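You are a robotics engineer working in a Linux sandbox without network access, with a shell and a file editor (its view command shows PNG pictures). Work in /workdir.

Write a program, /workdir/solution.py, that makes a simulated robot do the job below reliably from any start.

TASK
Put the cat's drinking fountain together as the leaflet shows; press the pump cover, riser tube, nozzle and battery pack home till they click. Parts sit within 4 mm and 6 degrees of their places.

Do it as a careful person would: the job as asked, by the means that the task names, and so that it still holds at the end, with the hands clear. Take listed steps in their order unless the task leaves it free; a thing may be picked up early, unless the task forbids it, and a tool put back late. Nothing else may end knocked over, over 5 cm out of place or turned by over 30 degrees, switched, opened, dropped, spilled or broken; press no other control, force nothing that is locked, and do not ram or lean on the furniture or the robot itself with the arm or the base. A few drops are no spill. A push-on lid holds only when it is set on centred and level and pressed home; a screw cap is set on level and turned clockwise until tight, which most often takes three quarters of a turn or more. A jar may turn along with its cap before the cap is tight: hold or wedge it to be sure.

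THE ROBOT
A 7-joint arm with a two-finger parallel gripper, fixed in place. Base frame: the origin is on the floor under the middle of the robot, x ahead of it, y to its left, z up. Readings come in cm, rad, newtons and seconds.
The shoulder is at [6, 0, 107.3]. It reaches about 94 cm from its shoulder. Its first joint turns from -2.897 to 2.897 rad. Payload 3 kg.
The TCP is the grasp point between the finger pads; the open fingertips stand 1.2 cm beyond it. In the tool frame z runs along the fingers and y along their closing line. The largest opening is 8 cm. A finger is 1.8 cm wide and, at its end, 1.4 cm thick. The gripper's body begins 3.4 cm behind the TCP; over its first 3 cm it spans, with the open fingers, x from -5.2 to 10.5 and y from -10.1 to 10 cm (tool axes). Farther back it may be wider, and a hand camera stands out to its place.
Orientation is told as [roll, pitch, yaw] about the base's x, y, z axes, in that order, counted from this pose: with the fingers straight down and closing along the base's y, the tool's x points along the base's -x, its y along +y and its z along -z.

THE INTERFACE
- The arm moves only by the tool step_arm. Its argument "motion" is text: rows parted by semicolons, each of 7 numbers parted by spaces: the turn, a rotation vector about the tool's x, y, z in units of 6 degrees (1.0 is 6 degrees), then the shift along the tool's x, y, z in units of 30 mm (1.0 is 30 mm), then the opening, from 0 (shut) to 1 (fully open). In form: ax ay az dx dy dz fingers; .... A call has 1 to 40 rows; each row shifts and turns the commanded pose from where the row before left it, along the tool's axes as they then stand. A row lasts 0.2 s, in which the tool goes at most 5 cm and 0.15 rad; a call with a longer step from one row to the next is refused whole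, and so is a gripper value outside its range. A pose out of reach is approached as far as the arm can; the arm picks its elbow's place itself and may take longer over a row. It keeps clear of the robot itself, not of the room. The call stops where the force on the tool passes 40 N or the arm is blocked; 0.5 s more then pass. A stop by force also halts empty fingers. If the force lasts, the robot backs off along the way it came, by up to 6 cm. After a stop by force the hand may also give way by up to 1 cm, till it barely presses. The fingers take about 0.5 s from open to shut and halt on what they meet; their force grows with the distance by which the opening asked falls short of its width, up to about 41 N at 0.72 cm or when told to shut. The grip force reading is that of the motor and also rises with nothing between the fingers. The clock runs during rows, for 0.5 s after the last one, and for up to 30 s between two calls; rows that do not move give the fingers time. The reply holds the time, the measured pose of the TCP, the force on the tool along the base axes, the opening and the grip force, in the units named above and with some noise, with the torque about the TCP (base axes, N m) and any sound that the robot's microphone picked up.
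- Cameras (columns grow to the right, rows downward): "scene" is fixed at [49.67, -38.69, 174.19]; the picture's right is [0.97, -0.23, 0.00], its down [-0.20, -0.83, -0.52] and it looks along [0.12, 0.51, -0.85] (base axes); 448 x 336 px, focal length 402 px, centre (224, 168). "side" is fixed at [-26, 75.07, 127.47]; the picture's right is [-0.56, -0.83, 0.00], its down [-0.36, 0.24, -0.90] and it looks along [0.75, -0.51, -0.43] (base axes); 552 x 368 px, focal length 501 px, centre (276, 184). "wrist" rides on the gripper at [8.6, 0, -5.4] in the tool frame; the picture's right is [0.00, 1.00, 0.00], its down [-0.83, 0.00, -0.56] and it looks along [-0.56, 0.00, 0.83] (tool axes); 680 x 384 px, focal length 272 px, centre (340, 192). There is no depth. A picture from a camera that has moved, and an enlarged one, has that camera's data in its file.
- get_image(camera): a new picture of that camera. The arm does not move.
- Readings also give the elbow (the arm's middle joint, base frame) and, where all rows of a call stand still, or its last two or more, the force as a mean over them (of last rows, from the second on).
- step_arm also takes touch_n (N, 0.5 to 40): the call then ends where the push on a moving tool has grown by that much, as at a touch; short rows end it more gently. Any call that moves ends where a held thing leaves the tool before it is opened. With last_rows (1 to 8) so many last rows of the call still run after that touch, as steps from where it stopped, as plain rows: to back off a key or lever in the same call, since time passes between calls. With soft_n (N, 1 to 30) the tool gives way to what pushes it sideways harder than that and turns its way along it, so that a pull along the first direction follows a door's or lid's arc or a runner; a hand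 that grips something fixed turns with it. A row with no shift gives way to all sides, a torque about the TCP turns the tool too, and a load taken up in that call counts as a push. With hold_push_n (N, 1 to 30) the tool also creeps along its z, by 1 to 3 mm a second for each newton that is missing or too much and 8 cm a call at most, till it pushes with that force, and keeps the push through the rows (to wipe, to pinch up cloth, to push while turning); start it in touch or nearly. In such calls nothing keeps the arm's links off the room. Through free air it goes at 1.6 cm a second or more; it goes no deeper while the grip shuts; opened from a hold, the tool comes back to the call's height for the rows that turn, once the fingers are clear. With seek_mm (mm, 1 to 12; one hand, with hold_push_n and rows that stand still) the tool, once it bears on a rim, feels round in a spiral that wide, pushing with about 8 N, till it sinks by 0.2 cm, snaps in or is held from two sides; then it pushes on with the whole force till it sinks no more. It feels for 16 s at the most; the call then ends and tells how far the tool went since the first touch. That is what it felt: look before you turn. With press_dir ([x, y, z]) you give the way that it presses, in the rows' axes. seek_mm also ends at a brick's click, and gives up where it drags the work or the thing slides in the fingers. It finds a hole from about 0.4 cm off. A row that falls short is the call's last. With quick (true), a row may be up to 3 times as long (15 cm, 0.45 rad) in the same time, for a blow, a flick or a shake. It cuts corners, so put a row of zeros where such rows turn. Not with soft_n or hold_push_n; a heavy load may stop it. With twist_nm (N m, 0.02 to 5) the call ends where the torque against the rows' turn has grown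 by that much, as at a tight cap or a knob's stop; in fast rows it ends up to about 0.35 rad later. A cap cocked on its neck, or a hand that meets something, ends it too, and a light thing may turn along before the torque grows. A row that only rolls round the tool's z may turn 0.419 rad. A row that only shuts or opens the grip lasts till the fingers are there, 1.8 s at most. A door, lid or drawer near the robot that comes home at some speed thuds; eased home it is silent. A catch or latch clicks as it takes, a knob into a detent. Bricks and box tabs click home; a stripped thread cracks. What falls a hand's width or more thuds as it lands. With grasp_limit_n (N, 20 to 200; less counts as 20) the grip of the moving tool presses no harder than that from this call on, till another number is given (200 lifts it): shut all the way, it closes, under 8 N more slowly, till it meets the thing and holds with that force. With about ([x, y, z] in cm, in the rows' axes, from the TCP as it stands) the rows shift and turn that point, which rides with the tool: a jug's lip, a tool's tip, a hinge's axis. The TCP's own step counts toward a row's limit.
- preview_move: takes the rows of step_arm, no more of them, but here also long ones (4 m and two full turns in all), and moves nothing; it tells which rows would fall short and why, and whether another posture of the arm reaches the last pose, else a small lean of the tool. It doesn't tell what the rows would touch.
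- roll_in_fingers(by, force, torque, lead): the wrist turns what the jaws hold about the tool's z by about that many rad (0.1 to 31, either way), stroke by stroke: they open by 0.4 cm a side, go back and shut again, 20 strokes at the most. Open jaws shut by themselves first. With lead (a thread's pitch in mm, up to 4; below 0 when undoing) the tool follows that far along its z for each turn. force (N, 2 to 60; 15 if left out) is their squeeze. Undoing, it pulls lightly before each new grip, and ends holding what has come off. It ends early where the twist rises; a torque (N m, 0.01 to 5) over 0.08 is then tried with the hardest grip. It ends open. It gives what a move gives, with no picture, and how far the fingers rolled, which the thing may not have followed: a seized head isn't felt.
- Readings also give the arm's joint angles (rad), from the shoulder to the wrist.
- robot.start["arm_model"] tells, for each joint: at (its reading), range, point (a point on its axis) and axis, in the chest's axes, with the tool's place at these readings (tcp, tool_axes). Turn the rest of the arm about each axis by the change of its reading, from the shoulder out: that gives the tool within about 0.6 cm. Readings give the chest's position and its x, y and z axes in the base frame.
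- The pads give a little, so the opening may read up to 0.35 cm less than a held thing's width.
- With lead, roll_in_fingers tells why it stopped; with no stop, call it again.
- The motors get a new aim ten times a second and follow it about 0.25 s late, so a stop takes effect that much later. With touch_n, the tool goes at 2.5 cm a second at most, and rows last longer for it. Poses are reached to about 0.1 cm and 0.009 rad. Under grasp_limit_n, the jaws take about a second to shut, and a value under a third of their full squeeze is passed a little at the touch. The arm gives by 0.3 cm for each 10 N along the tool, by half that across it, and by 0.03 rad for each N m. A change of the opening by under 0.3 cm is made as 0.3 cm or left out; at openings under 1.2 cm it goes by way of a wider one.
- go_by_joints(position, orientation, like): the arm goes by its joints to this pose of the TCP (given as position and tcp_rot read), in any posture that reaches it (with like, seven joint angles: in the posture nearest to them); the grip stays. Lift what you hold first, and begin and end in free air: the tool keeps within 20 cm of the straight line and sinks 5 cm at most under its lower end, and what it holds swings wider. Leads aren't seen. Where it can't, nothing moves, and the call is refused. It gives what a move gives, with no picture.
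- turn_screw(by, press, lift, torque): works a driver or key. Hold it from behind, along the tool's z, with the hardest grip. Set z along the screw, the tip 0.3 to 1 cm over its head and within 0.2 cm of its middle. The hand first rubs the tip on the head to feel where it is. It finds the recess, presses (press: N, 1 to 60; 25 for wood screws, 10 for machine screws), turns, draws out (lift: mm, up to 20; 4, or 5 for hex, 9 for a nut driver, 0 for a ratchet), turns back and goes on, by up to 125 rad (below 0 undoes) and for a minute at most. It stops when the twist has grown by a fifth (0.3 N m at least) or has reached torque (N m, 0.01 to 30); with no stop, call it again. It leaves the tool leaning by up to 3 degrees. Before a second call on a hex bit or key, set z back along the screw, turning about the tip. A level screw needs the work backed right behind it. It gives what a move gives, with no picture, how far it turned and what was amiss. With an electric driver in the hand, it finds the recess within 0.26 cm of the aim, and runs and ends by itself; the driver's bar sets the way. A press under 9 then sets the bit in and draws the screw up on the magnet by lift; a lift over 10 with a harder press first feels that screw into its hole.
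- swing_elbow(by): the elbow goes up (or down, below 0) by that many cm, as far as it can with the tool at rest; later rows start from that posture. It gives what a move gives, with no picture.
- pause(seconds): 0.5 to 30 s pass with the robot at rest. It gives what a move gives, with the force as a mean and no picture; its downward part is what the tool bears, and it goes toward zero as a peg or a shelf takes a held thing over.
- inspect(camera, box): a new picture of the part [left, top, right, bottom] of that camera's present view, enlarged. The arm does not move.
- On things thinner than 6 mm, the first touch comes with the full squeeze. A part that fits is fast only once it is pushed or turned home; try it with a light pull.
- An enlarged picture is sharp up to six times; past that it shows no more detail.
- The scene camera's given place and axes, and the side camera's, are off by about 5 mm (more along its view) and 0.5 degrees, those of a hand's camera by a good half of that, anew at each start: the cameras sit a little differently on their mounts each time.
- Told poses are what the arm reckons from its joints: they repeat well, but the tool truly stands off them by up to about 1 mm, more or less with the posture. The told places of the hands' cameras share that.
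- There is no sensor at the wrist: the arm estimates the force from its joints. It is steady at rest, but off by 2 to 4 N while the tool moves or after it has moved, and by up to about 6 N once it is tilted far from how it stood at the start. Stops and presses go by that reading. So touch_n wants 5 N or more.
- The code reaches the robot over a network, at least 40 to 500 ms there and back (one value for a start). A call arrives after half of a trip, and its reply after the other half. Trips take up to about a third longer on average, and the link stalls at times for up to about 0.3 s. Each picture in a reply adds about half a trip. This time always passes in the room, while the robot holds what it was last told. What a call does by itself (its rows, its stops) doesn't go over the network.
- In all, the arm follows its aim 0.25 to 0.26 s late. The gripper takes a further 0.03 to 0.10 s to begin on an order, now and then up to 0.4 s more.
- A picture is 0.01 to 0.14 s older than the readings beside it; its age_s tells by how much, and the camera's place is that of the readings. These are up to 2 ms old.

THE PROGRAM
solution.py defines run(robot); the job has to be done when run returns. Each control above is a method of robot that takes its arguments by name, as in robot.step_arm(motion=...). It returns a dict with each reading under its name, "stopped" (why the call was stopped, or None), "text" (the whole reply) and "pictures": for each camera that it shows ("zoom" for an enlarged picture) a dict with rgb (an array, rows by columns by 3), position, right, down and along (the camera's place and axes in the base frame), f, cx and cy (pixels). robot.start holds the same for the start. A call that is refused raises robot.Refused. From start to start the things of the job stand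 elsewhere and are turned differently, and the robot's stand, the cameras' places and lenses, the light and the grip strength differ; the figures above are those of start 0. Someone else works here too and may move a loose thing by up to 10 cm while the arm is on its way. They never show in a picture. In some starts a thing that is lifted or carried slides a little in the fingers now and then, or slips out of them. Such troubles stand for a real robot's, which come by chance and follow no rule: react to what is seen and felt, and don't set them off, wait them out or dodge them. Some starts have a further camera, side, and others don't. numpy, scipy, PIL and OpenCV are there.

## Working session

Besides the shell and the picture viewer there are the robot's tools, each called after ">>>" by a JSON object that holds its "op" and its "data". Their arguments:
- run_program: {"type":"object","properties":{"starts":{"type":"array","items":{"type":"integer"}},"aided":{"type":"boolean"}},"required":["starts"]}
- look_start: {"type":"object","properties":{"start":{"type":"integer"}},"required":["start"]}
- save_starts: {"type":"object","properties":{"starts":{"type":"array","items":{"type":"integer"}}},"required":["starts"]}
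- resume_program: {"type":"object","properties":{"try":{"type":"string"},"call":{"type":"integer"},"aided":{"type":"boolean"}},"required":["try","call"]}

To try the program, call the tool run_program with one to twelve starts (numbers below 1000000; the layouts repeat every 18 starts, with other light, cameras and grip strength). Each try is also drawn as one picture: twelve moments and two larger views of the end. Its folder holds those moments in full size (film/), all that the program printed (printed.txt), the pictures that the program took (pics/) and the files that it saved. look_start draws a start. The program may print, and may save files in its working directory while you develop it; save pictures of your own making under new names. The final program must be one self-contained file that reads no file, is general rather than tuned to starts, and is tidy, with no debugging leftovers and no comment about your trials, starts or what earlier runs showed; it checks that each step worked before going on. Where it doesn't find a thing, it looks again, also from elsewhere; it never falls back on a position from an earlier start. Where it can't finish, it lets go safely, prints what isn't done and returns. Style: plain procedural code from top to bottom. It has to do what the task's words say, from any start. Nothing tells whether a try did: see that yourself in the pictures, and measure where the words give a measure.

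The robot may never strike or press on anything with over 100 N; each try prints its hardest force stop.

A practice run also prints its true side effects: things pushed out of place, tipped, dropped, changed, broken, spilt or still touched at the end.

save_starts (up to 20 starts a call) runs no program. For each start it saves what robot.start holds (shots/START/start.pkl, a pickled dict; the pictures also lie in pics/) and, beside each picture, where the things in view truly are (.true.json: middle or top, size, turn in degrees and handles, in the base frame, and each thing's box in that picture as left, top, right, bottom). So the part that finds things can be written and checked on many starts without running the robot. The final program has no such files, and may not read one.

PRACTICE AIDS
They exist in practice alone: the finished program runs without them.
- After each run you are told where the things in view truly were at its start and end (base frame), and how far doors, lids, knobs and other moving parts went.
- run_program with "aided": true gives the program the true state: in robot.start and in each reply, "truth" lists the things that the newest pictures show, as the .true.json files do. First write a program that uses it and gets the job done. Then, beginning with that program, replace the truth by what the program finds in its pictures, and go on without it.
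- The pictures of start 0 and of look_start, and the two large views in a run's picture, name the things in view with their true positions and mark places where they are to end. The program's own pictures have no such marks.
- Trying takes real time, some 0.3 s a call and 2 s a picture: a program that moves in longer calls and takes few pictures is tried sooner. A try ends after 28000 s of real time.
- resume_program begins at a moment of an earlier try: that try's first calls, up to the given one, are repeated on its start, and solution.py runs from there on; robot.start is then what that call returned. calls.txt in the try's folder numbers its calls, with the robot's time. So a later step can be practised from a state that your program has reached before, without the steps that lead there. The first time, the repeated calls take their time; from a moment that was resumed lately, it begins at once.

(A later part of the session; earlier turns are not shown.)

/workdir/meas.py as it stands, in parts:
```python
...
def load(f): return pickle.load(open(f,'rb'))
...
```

```bash
cd /workdir; ls; cat lib0.py; cat lib1.py
```

```text
cal1.py
exp1.py
exp2.py
exp3.py
exp4.py
exp5.py
hand.py
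heat.py
heat2.py
lib0.py
lib1.py
meas.py
mont.py
pics
runs
shots
solution.py
start0
t1.py
tmp
truth.py
import numpy as np, pickle
from scipy.spatial.transform import Rotation as Rot
R0=np.diag([-1.,1.,-1.])
S={}
def rot_of(r): return Rot.from_euler('xyz',r['tcp_rot']).as_matrix()@R0
def Rz(a): return Rot.from_rotvec([0,0,a]).as_matrix()
def Ry(a): return Rot.from_rotvec([0,a,0]).as_matrix()
def Rx(a): return Rot.from_rotvec([a,0,0]).as_matrix()
def tool(yaw,lean=0.0):
    # lean>0: fingers point forward (away from the camera side)
    return Rz(yaw)@Ry(-lean)@R0
def init(robot):
    S['robot']=robot; S['grip']=1.0; take(robot.start); S['n']=0
    S['grip']=min(1.0,robot.start['width']/8.0)
def take(r):
    S['r']=r; S['p']=np.array(r['position']); S['R']=rot_of(r); return r
def rows_to(p0,R0_,p1,R1,g,step=4.0,turn=0.14):
    rv=Rot.from_matrix(R0_.T@R1).as_rotvec()
    n=max(1,int(np.ceil(max(np.linalg.norm(p1-p0)/step,np.linalg.norm(rv)/turn))))
    out=[];R=R0_
    for i in range(n):
        d=R.T@(p1-p0)/n
        out.append(list(rv/n/np.radians(6))+list(d/3.0)+[g])
        R=R@Rot.from_rotvec(rv/n).as_matrix()
    return out
def send(rows,**k):
    for i in range(0,len(rows),40):
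        r=take(S['robot'].step_arm(motion=';'.join(' '.join('%.5f'%v for v in row) for row in rows[i:i+40]),**k))
        if r['stopped']:
            if 'touch_n' not in k: print('  STOP',r['stopped'][:90])
            break
    return r
def move(p,R=None,g=None,step=4.0,**k):
    if R is None: R=S['R']
    if g is not None: S['grip']=g
    return send(rows_to(S['p'],S['R'],np.array(p,float),R,S['grip'],step),**k)
def err(p,R): return np.round(S['p']-p,2),np.round(Rot.from_matrix(S['R']@R.T).as_rotvec(),3)
def project(pic,P):
    d=np.asarray(P,float)-pic['position']; z=d@pic['along']
    return np.stack([pic['cx']+pic['f']*(d@pic['right'])/z,pic['cy']+pic['f']*(d@pic['down'])/z],-1)
def wrist_cam():
    R=S['R'];return dict(position=S['p']+R@np.array([8.69,0,-5.42]),right=R[:,1],down=R@np.array([-.8271,0,-.562]),along=R@np.array([-.562,0,.8271]),f=271.8,cx=340.,cy=192.)
def zoom_at(P,rad,cam='wrist',tag=None):
    c=wrist_cam() if cam=='wrist' else S['robot'].start['pictures'][cam]
    W,H=(680,384) if cam=='wrist' else (c['rgb'].shape[1],c['rgb'].shape[0])
    u,v=project(c,P); h=max(H/12,rad*c['f']/((np.asarray(P)-c['position'])@c['along'])); h=min(h,H/2); w=h*W/H
    u=np.clip(u,w,W-w); v=np.clip(v,h,H-h)
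    r=S['robot'].inspect(camera=cam,box=[int(u-w),int(v-h),int(u+w),int(v+h)])
    pic=r['pictures']['zoom']
    if tag: pickle.dump(dict(pic=pic,p=S['p'],R=S['R'],truth=r.get('truth')),open(tag+'.pkl','wb'))
    return pic
def brief(r): return 't%s p%s r%s F%s w%s g%s %s %s'%(r['time'],r['position'],r['tcp_rot'],r['force'],r['width'],r['finger_force'],r.get('heard',''),(r['stopped'] or '')[:70])
def tr(*names):
    for x in S['robot'].get_image(camera='scene')['truth']:
        if any(n in x['name'] for n in names): print('   T',x['name'],x['centre'],x['yaw'],x['tilt'],x['foot_top_z'])
def sync(): S['cp']=S['p'].copy();S['cR']=S['R'].copy()
def go(p,R=None,g=None,step=4.0,**k):
    if 'cp' not in S: sync()
    if R is None: R=S['cR']
    if g is not None: S['grip']=g
    p=np.array(p,float)
    r=send(rows_to(S['cp'],S['cR'],p,R,S['grip'],step),**k)
    S['cp']=p;S['cR']=R
    if r['stopped'] or 'hold_push_n' in k or (not k and np.linalg.norm(S['p']-p)>.17): sync()
    return r
def grip(w,**k):
    S['grip']=w/8; return send([[0,0,0,0,0,0,S['grip']]],**k)
def still(n,**k):
    r=send([[0,0,0,0,0,0,S['grip']]]*n,**k)
    if k: sync()
    return r
def up(z=90): return go([S['cp'][0],S['cp'][1],z])
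def say(t): print(t,brief(S['r']))
def side(P,rad=3,cam='scene'): return zoom_at(np.array(P,float),rad,cam)
def pick(xy,tip,yaw,w,tag,force=200):
    R=tool(yaw);go([*xy,92],R,g=min(1,(w+1.6)/8));go([*xy,81]);go([*xy,tip+1.2],step=.5,touch_n=8);say('at '+tag)
    grip(0,grasp_limit_n=force);say('shut');go([*xy,tip+3],step=.5);up(90);say('lifted');zoom_at(S['p']-[0,0,1.5],3.5,tag=tag+'_held')
B=[49.89,-22.62]

def fine(p,R=None):
    p=np.array(p,float)
    if R is None: R=S['cR']
    go(p+[0,0,.6],R);sync();go(p,R)
```

```bash
cd /workdir; cat exp4.py; cat exp5.py; cat meas.py; cat truth.py; cat mont.py; ls runs
```

```text
def press(fs=(12,18,24,30),**k):
    for f in fs:
        r=still(10,hold_push_n=f,**k);say('push %d'%f)
        if r.get('heard'): break
    go(S['cp']+[0,0,.3+f*.03]);sync()
def lower(xy,z0,z1,R,tag):
    go([*xy,max(90,z0)],R);fine([*xy,z0],R);zoom_at(S['p']-[0,0,3],5);go([*xy,z1],step=.2,touch_n=6);say(tag+' down')
def run(robot):
    init(robot);sync();R=tool(-0.4)
    pick([47.29,7.9],76.15,0,3.4,'pump');lower(B,81,79.15,R,'pump');grip(4.6);up()
    pick([47.33,-0.87],76.1,0,1.8,'imp');lower(B,82,79.25,R,'imp');grip(3);up()
    pick([53.45,14.8],76.2,0,1.6,'cover');lower(B,82.5,79.6,R,'cover');press();grip(2.4);up()
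    xy=[35.0,-10.59];go([*xy,92],tool(.8),g=7/8);go([*xy,81]);go([*xy,77.6],step=.5,touch_n=8);grip(5.4);go([*xy,80],step=.5);up(90)
    lower(B,83.5,79.3,R,'sleeve');grip(7);up();tr('pump','imp','sleeve')
    G=[43.95,-7.44]
    go([*G,90],tool(np.radians(20.9+45)),g=.75);go([*G,80]);go([*G,75.45],step=.5,touch_n=8)
    S['grip']=0;send([[0,0,0,0,0,0,w/8] for w in np.arange(5,0.5,-.4)]+[[0,0,0,0,0,0,0]]*3);say('shut');up(88)
    az=.4;a=np.array([np.cos(az),np.sin(az),0]);G=np.array([45,16.5,0])
    go(G+[0,0,88],tool(az));go(G+[0,0,78]);go(G+[0,0,75.2],step=.2,touch_n=6);say('down');grip(3.5);up(80);tr('tube')
    G=G-2.55*a
    go(G+[0,0,80],tool(az,np.radians(15)));go(G+[0,0,75.45],step=.3,touch_n=6);say('at');grip(0);say('shut');up(90);zoom_at(S['p']+3*a,5,tag='tube_held')
    Rs=tool(az,np.radians(-79));G=np.array([45,16.5,0])
    go(G+[0,0,90],Rs);say('turned');print(S['r']['joint angles']);robot.get_image(camera='wrist');side(G+[0,0,87],6,'side')
    go(G+[0,0,82.5]);go(G+[0,0,79.5],step=.2,touch_n=6);say('stand');side(G+[0,0,80],12,'side')
    grip(4);say('open');go(S['cp']+[0,0,4],step=1);up(90);tr('tube')
    go(G+[0,0,90],tool(az));zoom_at(G+[0,0,78],6,tag='tube_standing');print(S['r']['joint angles'])
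    t=[x for x in robot.get_image(camera='wrist')['truth'] if 'tube' in x['name']][0];print(t)
    xy=np.array(t['centre'][:2])+[-.06,.02]
    go([*xy,90],tool(az),g=.4);fine([*xy,83.5]);go([*xy,80.3],step=.3,touch_n=6);grip(0);say('tube top');up(92);zoom_at(S['p']-[0,0,3],4,tag='tube_held2')
    lower(B,87.5,84.5,R,'tube');press();grip(3);up(93);tr('tube');zoom_at(np.array([*B,83]),6,tag='tube_done')
    pick([59.36,-2.135],75.6,0,2.2,'basket');up(97);side(S['p'],9,'side')
    go([*B,97],R);fine([*B,89.8]);robot.get_image(camera='wrist');go([*B,81],step=.2,touch_n=6);say('basket down');grip(3.6);up(95);tr('basket');zoom_at(np.array([*B,81]),9,tag='basket_done')
    for k,xy in enumerate(([33.89,-48.63],[62.72,-44.86],[32.9,-60.35])):
        pick(xy,74.7,-.8,4.4,'filter%d'%k);up(93)
        an=np.pi-.4+k*2*np.pi/3;P=np.array(B)+4.48*np.array([np.cos(an),np.sin(an)])
        yaw=(an+np.pi/2+.4)%np.pi-np.pi/2-.4
        go([*P,93],tool(yaw));fine([*P,85]);go([*P,80.5],step=.2,touch_n=6);say('filter down');zoom_at(S['p']-[0,0,1],5);grip(5.4);up(95)
    tr('filter')
    pick([48.87,-51.08],74.8,-.9,3.0,'dish');up(97);side(S['p'],9,'side')
    go([*B,97],R);fine([*B,89.5]);go([*B,82],step=.2,touch_n=6);say('dish down');grip(4.4);up(95);tr('dish');zoom_at(np.array([*B,83]),9,tag='dish_done')
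    pick([32.26,-37.26],74.6,-.8,5.5,'flower');up(95);side(S['p'],4,'side');lower(B,89.5,84,R,'flower');grip(7);up(95);tr('flower');zoom_at(np.array([*B,85]),4,tag='flower_done')
    pick([32.81,-26.53],74.3,0.2,2.2,'nozzle');up(95);side(S['p'],4,'side');lower(B,89.5,84,R,'nozzle');press();grip(4);up(95);tr('nozzle');zoom_at(np.array([*B,85]),4,tag='nozzle_done')
def view(c,yaw,lean,dist):
    R=tool(yaw,lean);cam=c-R@np.array([-.562,0,.8271])*dist
    return cam-R@np.array([8.69,0,-5.42]),R
def shot(tag):
    r=S['robot'].get_image(camera='wrist');pickle.dump(dict(pic=r['pictures']['wrist'],p=S['p'],R=S['R'],w=S['r']['width'],truth=r.get('truth')),open(tag+'.pkl','wb'))
def run(robot):
    init(robot);sync()
    c=robot.start['pictures']['scene'];P=c['position']+c['along']*(74-c['position'][2])/c['along'][2]
    az=np.arctan2(P[1],P[0]-6)
    T={x['name']:x for x in robot.start['truth']};b=T['cat fountain bowl'];y=np.radians(b['yaw']);B=np.array(b['centre'])-1.8*np.array([np.cos(y),np.sin(y),0])
    print('aim',P.round(1),(P-B).round(1),np.degrees(az-np.arctan2(B[1],B[0]-6)).round())
    up(108)
    for k,d in enumerate((-.7,-.35,0,.35,.7)):
        a=az+d;go(*view(np.array([6+58*np.cos(a),58*np.sin(a),74]),a,-.42,43));still(1);shot('survey%d'%k)
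    az=np.arctan2(B[1],B[0]-6);B[2]=79
    for k,(dy,lean,dist) in enumerate(((0,-.5,30),(1.6,-.1,24),(0.0,-.05,20),(-1.5,-.1,24),(0,-.4,18))):
        p,R=view(B,az+dy,lean,dist);go(p,R);still(1);print(k,*err(p,R),S['r']['joint angles']);zoom_at(B,10.5,tag='cal%d'%k)
import numpy as np,pickle,cv2
from scipy.spatial.transform import Rotation as Rot
from scipy.optimize import least_squares
from scipy.ndimage import map_coordinates
from truth import truth
def load(f): return pickle.load(open(f,'rb'))
def cam(d,c):
    p=dict(d['pic']);R=d['R']
    A=np.array([p['right'],p['down'],p['along']]).T
    A=Rot.from_rotvec(R@c[3:6]).as_matrix()@A
    p['position']=p['position']+R@c[:3];p['right'],p['down'],p['along']=A.T
    return p
def project(pic,P):
    d=np.asarray(P,float)-pic['position']; z=d@pic['along']
    return np.stack([pic['cx']-.5+pic['f']*(d@pic['right'])/z,pic['cy']-.5+pic['f']*(d@pic['down'])/z],-1)
def circ(x,y,z,r,t): return np.stack([x+r*np.cos(t),y+r*np.sin(t),z+0*t],-1)
def samp(im,uv): return np.stack([map_coordinates(im[...,k],[uv[...,1],uv[...,0]],order=1,mode='nearest') for k in range(3)],-1)
def normals(pic,c,t):
    a=project(pic,circ(*c,t));b=project(pic,circ(*c,t+1e-3));d=b-a;d/=np.linalg.norm(d,axis=1)[:,None]
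    return a,np.stack([-d[:,1],d[:,0]],-1)
def edges(pic,c,t,w):
    im=cv2.GaussianBlur(pic['rgb'].astype(np.float32),(0,0),0.8)
    a,n=normals(pic,c,t);s=np.arange(-w,w+.01,.25)
    v=samp(im,a[:,None]+s[None,:,None]*n[:,None]);g=np.linalg.norm(v[:,4:]-v[:,:-4],axis=-1)
    k=g.argmax(1);return a+s[2:-2][k][:,None]*n,n,g.max(1)
import json,glob,numpy as np
def truth(s):
    out={}
    for f in glob.glob(f'shots/{s}/pics/*.true.json'):
        for x in json.load(open(f))['things']:
            out[(x['name'],tuple(x['centre']))]=x
    return sorted(out.values(),key=lambda x:x['name'])
import sys
from PIL import Image
def mont(files,out,cols=3,scale=1.0):
    ims=[Image.open(f).convert('RGB') for f in files]
    ims=[i.resize((int(i.width*scale),int(i.height*scale)),Image.LANCZOS) for i in ims]
    w=max(i.width for i in ims);h=max(i.height for i in ims)
    rows=(len(ims)+cols-1)//cols
    W=Image.new('RGB',(w*cols,h*rows))
    for k,i in enumerate(ims): W.paste(i,((k%cols)*w,(k//cols)*h))
    W.save(out)
if __name__=='__main__':
    mont(sys.argv[4:],sys.argv[1],int(sys.argv[2]),float(sys.argv[3]))
002_start0
004_start2
005_start0
006_start2
007_start2
008_start2
009_start2
010_start2
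011_start2
012_start0
012_start1
012_start2
012_start3
012_start4
012_start5
012_start7
012_start8
```

```bash
cd /workdir; cat > t2.py <<'E'
import pickle,numpy as np
from PIL import Image
for s in (0,1,2,3,4,5,7,8):
    ims=[pickle.load(open(f'runs/012_start{s}/survey{k}.pkl','rb'))['pic']['rgb'] for k in range(5)]
    ims.append(np.zeros_like(ims[0]))
    Image.fromarray(np.vstack([np.hstack(ims[i*2:i*2+2]) for i in range(3)])).save(f'tmp/survey{s}.png')
E
python3 t2.py; ls runs/012_start0 runs/012_start0/pics
```

```text
runs/012_start0:
cal0.pkl
cal1.pkl
cal2.pkl
cal3.pkl
cal4.pkl
calls.txt
film
film.png
pics
printed.txt
solution.py
survey0.pkl
survey1.pkl
survey2.pkl
survey3.pkl
survey4.pkl

runs/012_start0/pics:
000_scene.json
000_scene.png
000_side.json
000_side.png
000_wrist.json
000_wrist.png
004_wrist.json
004_wrist.png
008_wrist.json
008_wrist.png
011_wrist.json
011_wrist.png
015_wrist.json
015_wrist.png
019_wrist.json
019_wrist.png
023_zoom.json
023_zoom.png
026_zoom.json
026_zoom.png
030_zoom.json
030_zoom.png
034_zoom.json
034_zoom.png
038_zoom.json
038_zoom.png
```

View /workdir/tmp/survey0.png

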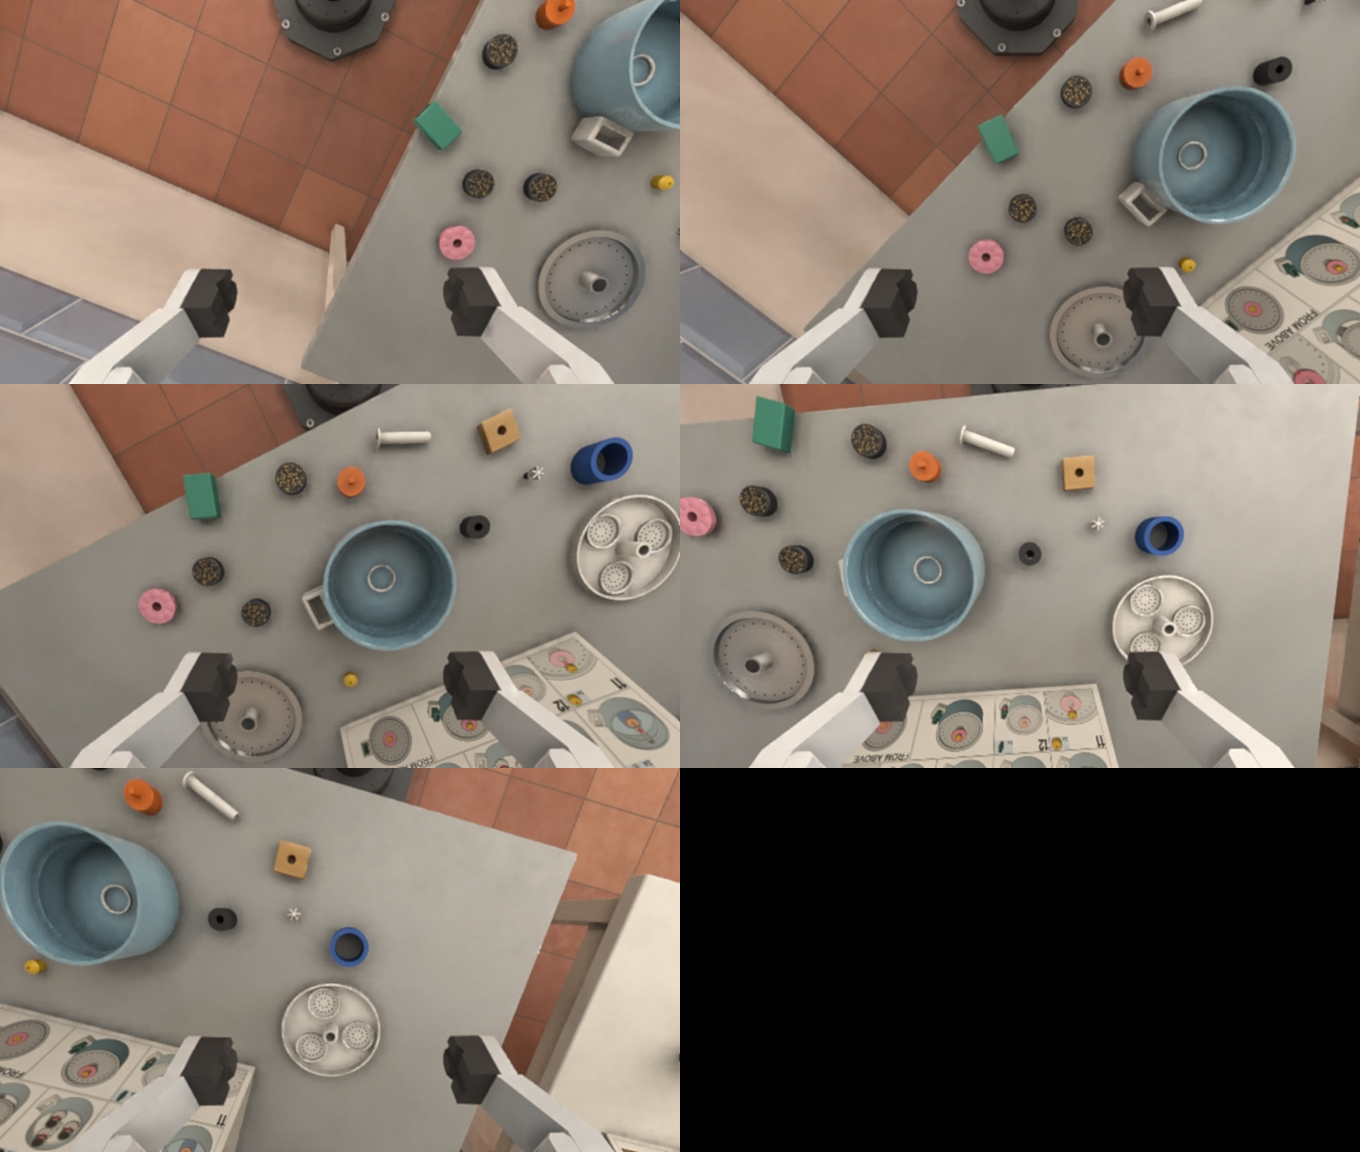

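View /workdir/start0/pics/000_scene.png

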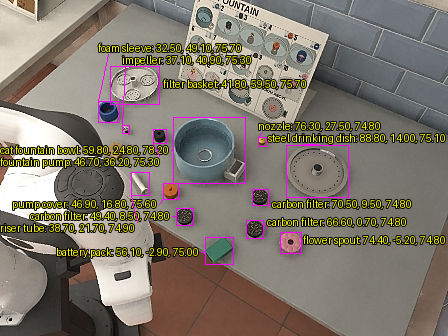

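```bash
cd /workdir; cat > t2.py <<'E'
import pickle,numpy as np
from PIL import Image
ims=[pickle.load(open(f'runs/012_start{s}/survey2.pkl','rb'))['pic']['rgb'] for s in (0,1,2,3,4,5,7,8)]
Image.fromarray(np.vstack([np.hstack(ims[i*2:i*2+2]) for i in range(4)])).save(f'tmp/a.png')
ims=[pickle.load(open(f'shots/{s}/start.pkl','rb'))['pictures']['scene']['rgb'] for s in range(36)]
print(set(i.shape for i in ims))
import cv2
ims=[cv2.resize(i,(298,224),interpolation=cv2.INTER_AREA) for i in ims]
Image.fromarray(np.vstack([np.hstack(ims[i*6:i*6+6]) for i in range(6)])).save(f'tmp/b.png')
E
python3 t2.py
```

```text
{(336, 448, 3)}
```

View /workdir/tmp/a.png

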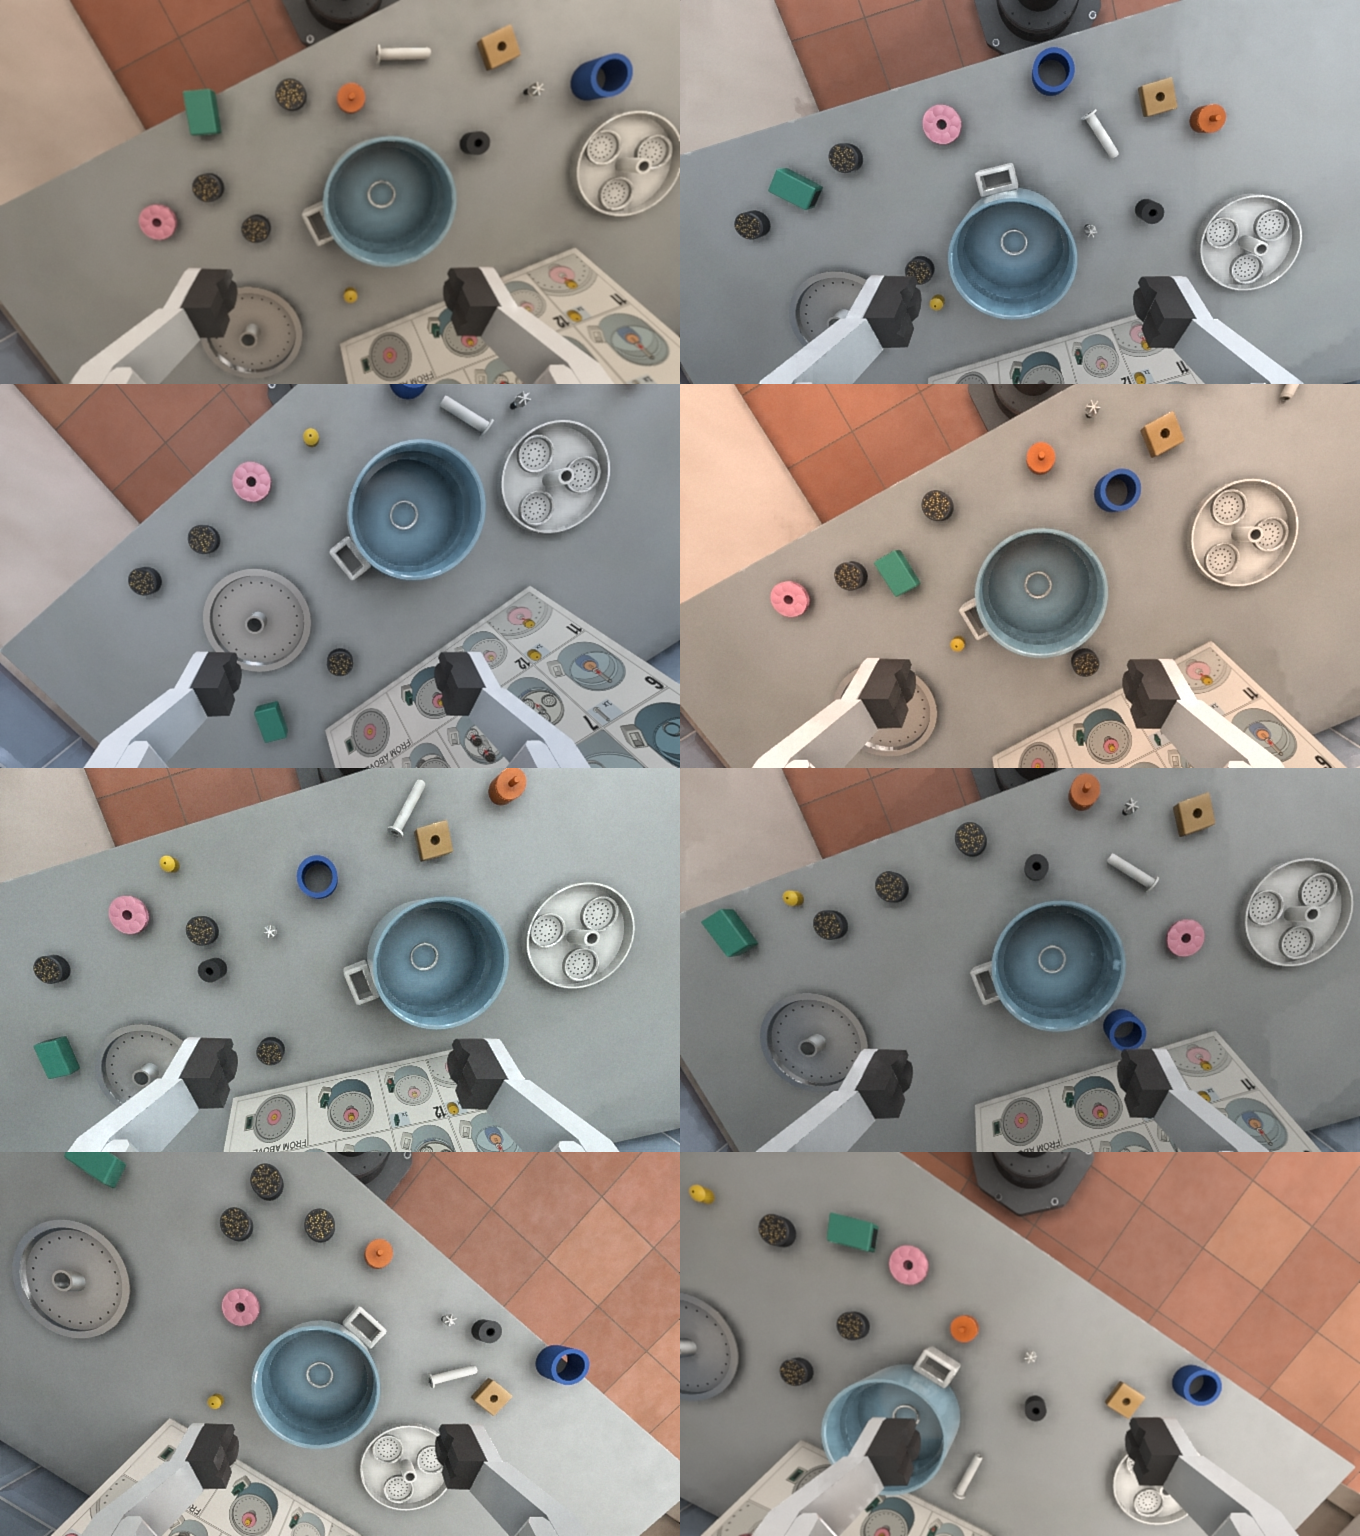

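View /workdir/tmp/b.png

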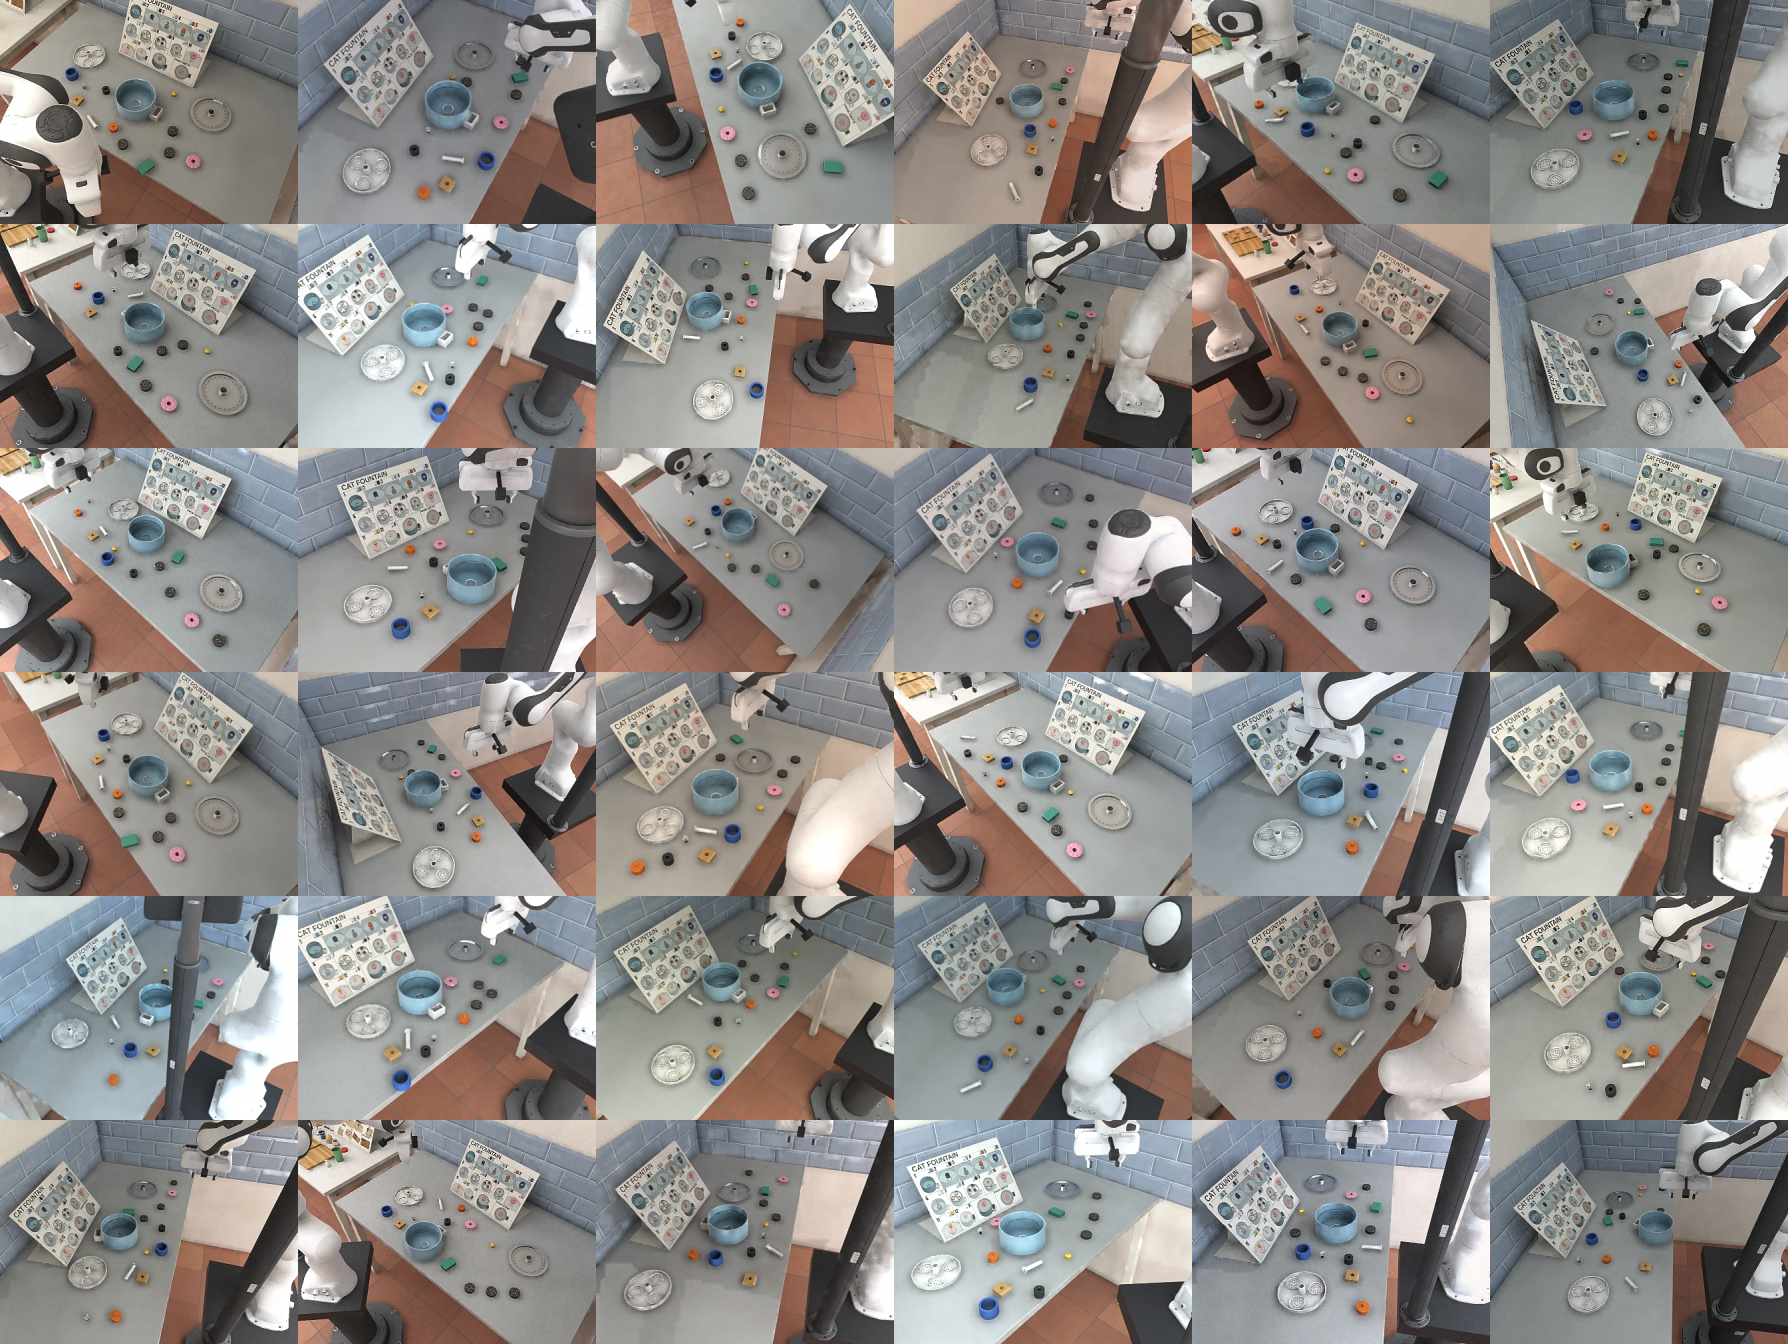

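```bash
cd /workdir; ls runs/0{08,09,11}_start2/*.pkl runs/005_start0/*.pkl; cat > pk.py <<'E'
import sys,pickle,numpy as np,cv2
from PIL import Image
out,cols,sc=sys.argv[1],int(sys.argv[2]),float(sys.argv[3])
ims=[]
for f in sys.argv[4:]:
    im=pickle.load(open(f,'rb'))['pic']['rgb'].copy()
    im=cv2.resize(im,(int(680*sc),int(384*sc)),interpolation=cv2.INTER_AREA)
    cv2.putText(im,f.split('/')[-1][:-4],(3,12),0,.45,(255,0,0),1);ims.append(im)
while len(ims)%cols: ims.append(ims[0]*0)
Image.fromarray(np.vstack([np.hstack(ims[i:i+cols]) for i in range(0,len(ims),cols)])).save(out)
E
python3 pk.py tmp/a.png 4 0.7 runs/008_start2/*.pkl runs/009_start2/*.pkl runs/011_start2/*.pkl; python3 -c "
import pickle
d=pickle.load(open('runs/011_start2/tube_held.pkl','rb'));print({k:(v.shape if k=='rgb' else v) for k,v in d['pic'].items()});print(d['truth'])"
```

```text
runs/005_start0/bat0.pkl
runs/005_start0/bat1.pkl
runs/005_start0/bat2.pkl
runs/005_start0/holder0.pkl
runs/005_start0/holder1.pkl
runs/005_start0/holder2.pkl
runs/005_start0/hx.pkl
runs/005_start0/hxc.pkl
runs/005_start0/hxz.pkl
runs/005_start0/hy.pkl
runs/005_start0/hyz.pkl
runs/005_start0/ring0.pkl
runs/005_start0/ring1.pkl
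runs/005_start0/ring2.pkl
runs/008_start2/cover_done.pkl
runs/008_start2/cover_held.pkl
runs/008_start2/cover_in.pkl
runs/008_start2/cover_over.pkl
runs/008_start2/imp_done.pkl
runs/008_start2/imp_held.pkl
runs/008_start2/imp_in.pkl
runs/008_start2/imp_over.pkl
runs/008_start2/pump_done.pkl
runs/008_start2/pump_held.pkl
runs/008_start2/pump_in.pkl
runs/008_start2/pump_over.pkl
runs/008_start2/sleeve_done.pkl
runs/008_start2/sleeve_held.pkl
runs/008_start2/sleeve_in.pkl
runs/008_start2/sleeve_over.pkl
runs/009_start2/cover_held.pkl
runs/009_start2/cover_in.pkl
runs/009_start2/sleeve_done.pkl
runs/009_start2/sleeve_held.pkl
runs/009_start2/sleeve_in.pkl
runs/011_start2/basket_done.pkl
runs/011_start2/basket_held.pkl
runs/011_start2/cover_held.pkl
runs/011_start2/dish_done.pkl
runs/011_start2/dish_held.pkl
runs/011_start2/filter0_held.pkl
runs/011_start2/filter1_held.pkl
runs/011_start2/filter2_held.pkl
runs/011_start2/flower_done.pkl
runs/011_start2/flower_held.pkl
runs/011_start2/imp_held.pkl
runs/011_start2/nozzle_done.pkl
runs/011_start2/nozzle_held.pkl
runs/011_start2/pump_held.pkl
runs/011_start2/tube_done.pkl
runs/011_start2/tube_held.pkl
runs/011_start2/tube_held2.pkl
runs/011_start2/tube_standing.pkl
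{'position': array([33.63, 11.77, 93.03]), 'right': array([-0.3867,  0.9222,  0.0044]), 'down': array([0.5998, 0.2479, 0.7607]), 'along': array([ 0.7005,  0.2967, -0.6491]), 'f': 446.1, 'cx': 340.8, 'cy': 68.9, 'age_s': 0.045, 'rgb': (384, 680, 3)}
[{'name': 'cat fountain bowl', 'centre': [49.9, -24.4, 78.2], 'size': [20.6, 17.0, 8.4], 'yaw': -90.0, 'tilt': 0, 'foot_top_z': [74.0, 82.4]}, {'name': 'fountain pump', 'centre': [47.0, 7.5, 75.3], 'size': [3.4, 3.4, 2.6], 'yaw': 0.0, 'tilt': 0, 'foot_top_z': [74.0, 76.6]}, {'name': 'impeller', 'centre': [50.1, -22.6, 76.3], 'size': [1.8, 1.8, 2.6], 'yaw': 76.0, 'tilt': 0, 'foot_top_z': [75.0, 77.6]}, {'name': 'foam sleeve', 'centre': [49.9, -22.6, 76.7], 'size': [5.6, 5.6, 3.4], 'yaw': -81.0, 'tilt': 0, 'foot_top_z': [75.0, 78.4]}, {'name': 'filter basket', 'centre': [59.4, -2.1, 75.7], 'size': [15.7, 15.7, 3.4], 'yaw': 90.0, 'tilt': 0, 'foot_top_z': [74.0, 77.4]}, {'name': 'carbon filter', 'centre': [34.0, -48.7, 74.8], 'size': [4.4, 4.4, 1.6], 'yaw': 32.0, 'tilt': 0, 'foot_top_z': [74.0, 75.6]}, {'name': 'carbon filter', 'centre': [62.8, -44.9, 74.8], 'size': [4.4, 4.4, 1.6], 'yaw': 43.0, 'tilt': 0, 'foot_top_z': [74.0, 75.6]}, {'name': 'carbon filter', 'centre': [33.0, -60.4, 74.8], 'size': [4.4, 4.4, 1.6], 'yaw': -59.0, 'tilt': 0, 'foot_top_z': [74.0, 75.6]}, {'name': 'steel drinking dish', 'centre': [49.0, -51.1, 75.1], 'size': [17.4, 17.4, 2.2], 'yaw': 179.0, 'tilt': 0, 'foot_top_z': [74.0, 76.2]}, {'name': 'flower spout', 'centre': [32.3, -37.3, 74.8], 'size': [5.5, 5.5, 1.5], 'yaw': -167.0, 'tilt': 0, 'foot_top_z': [74.0, 75.5]}, {'name': 'pump cover', 'centre': [50.0, -22.6, 77.4], 'size': [4.0, 4.0, 3.3], 'yaw': -46.0, 'tilt': 0, 'foot_top_z': [75.8, 79.1]}, {'name': 'riser tube', 'centre': [44.9, 16.5, 89.4], 'size':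 [2.4, 2.4, 7.5], 'yaw': 127.0, 'tilt': 94, 'foot_top_z': [87.7, 91.2]}, {'name': 'nozzle', 'centre': [32.9, -26.6, 74.8], 'size': [2.2, 2.2, 1.7], 'yaw': -174.0, 'tilt': 0, 'foot_top_z': [74.0, 75.7]}, {'name': 'battery pack', 'centre': [64.1, -61.0, 75.0], 'size': [2.0, 4.0, 6.2], 'yaw': 157.0, 'tilt': 90, 'foot_top_z': [74.0, 76.0]}, {'name': 'small drying block', 'centre': [37.8, 0.5, 74.8], 'size': [4.4, 4.4, 1.6], 'yaw': -90.0, 'tilt': 0, 'foot_top_z': [74.0, 75.6]}]
```

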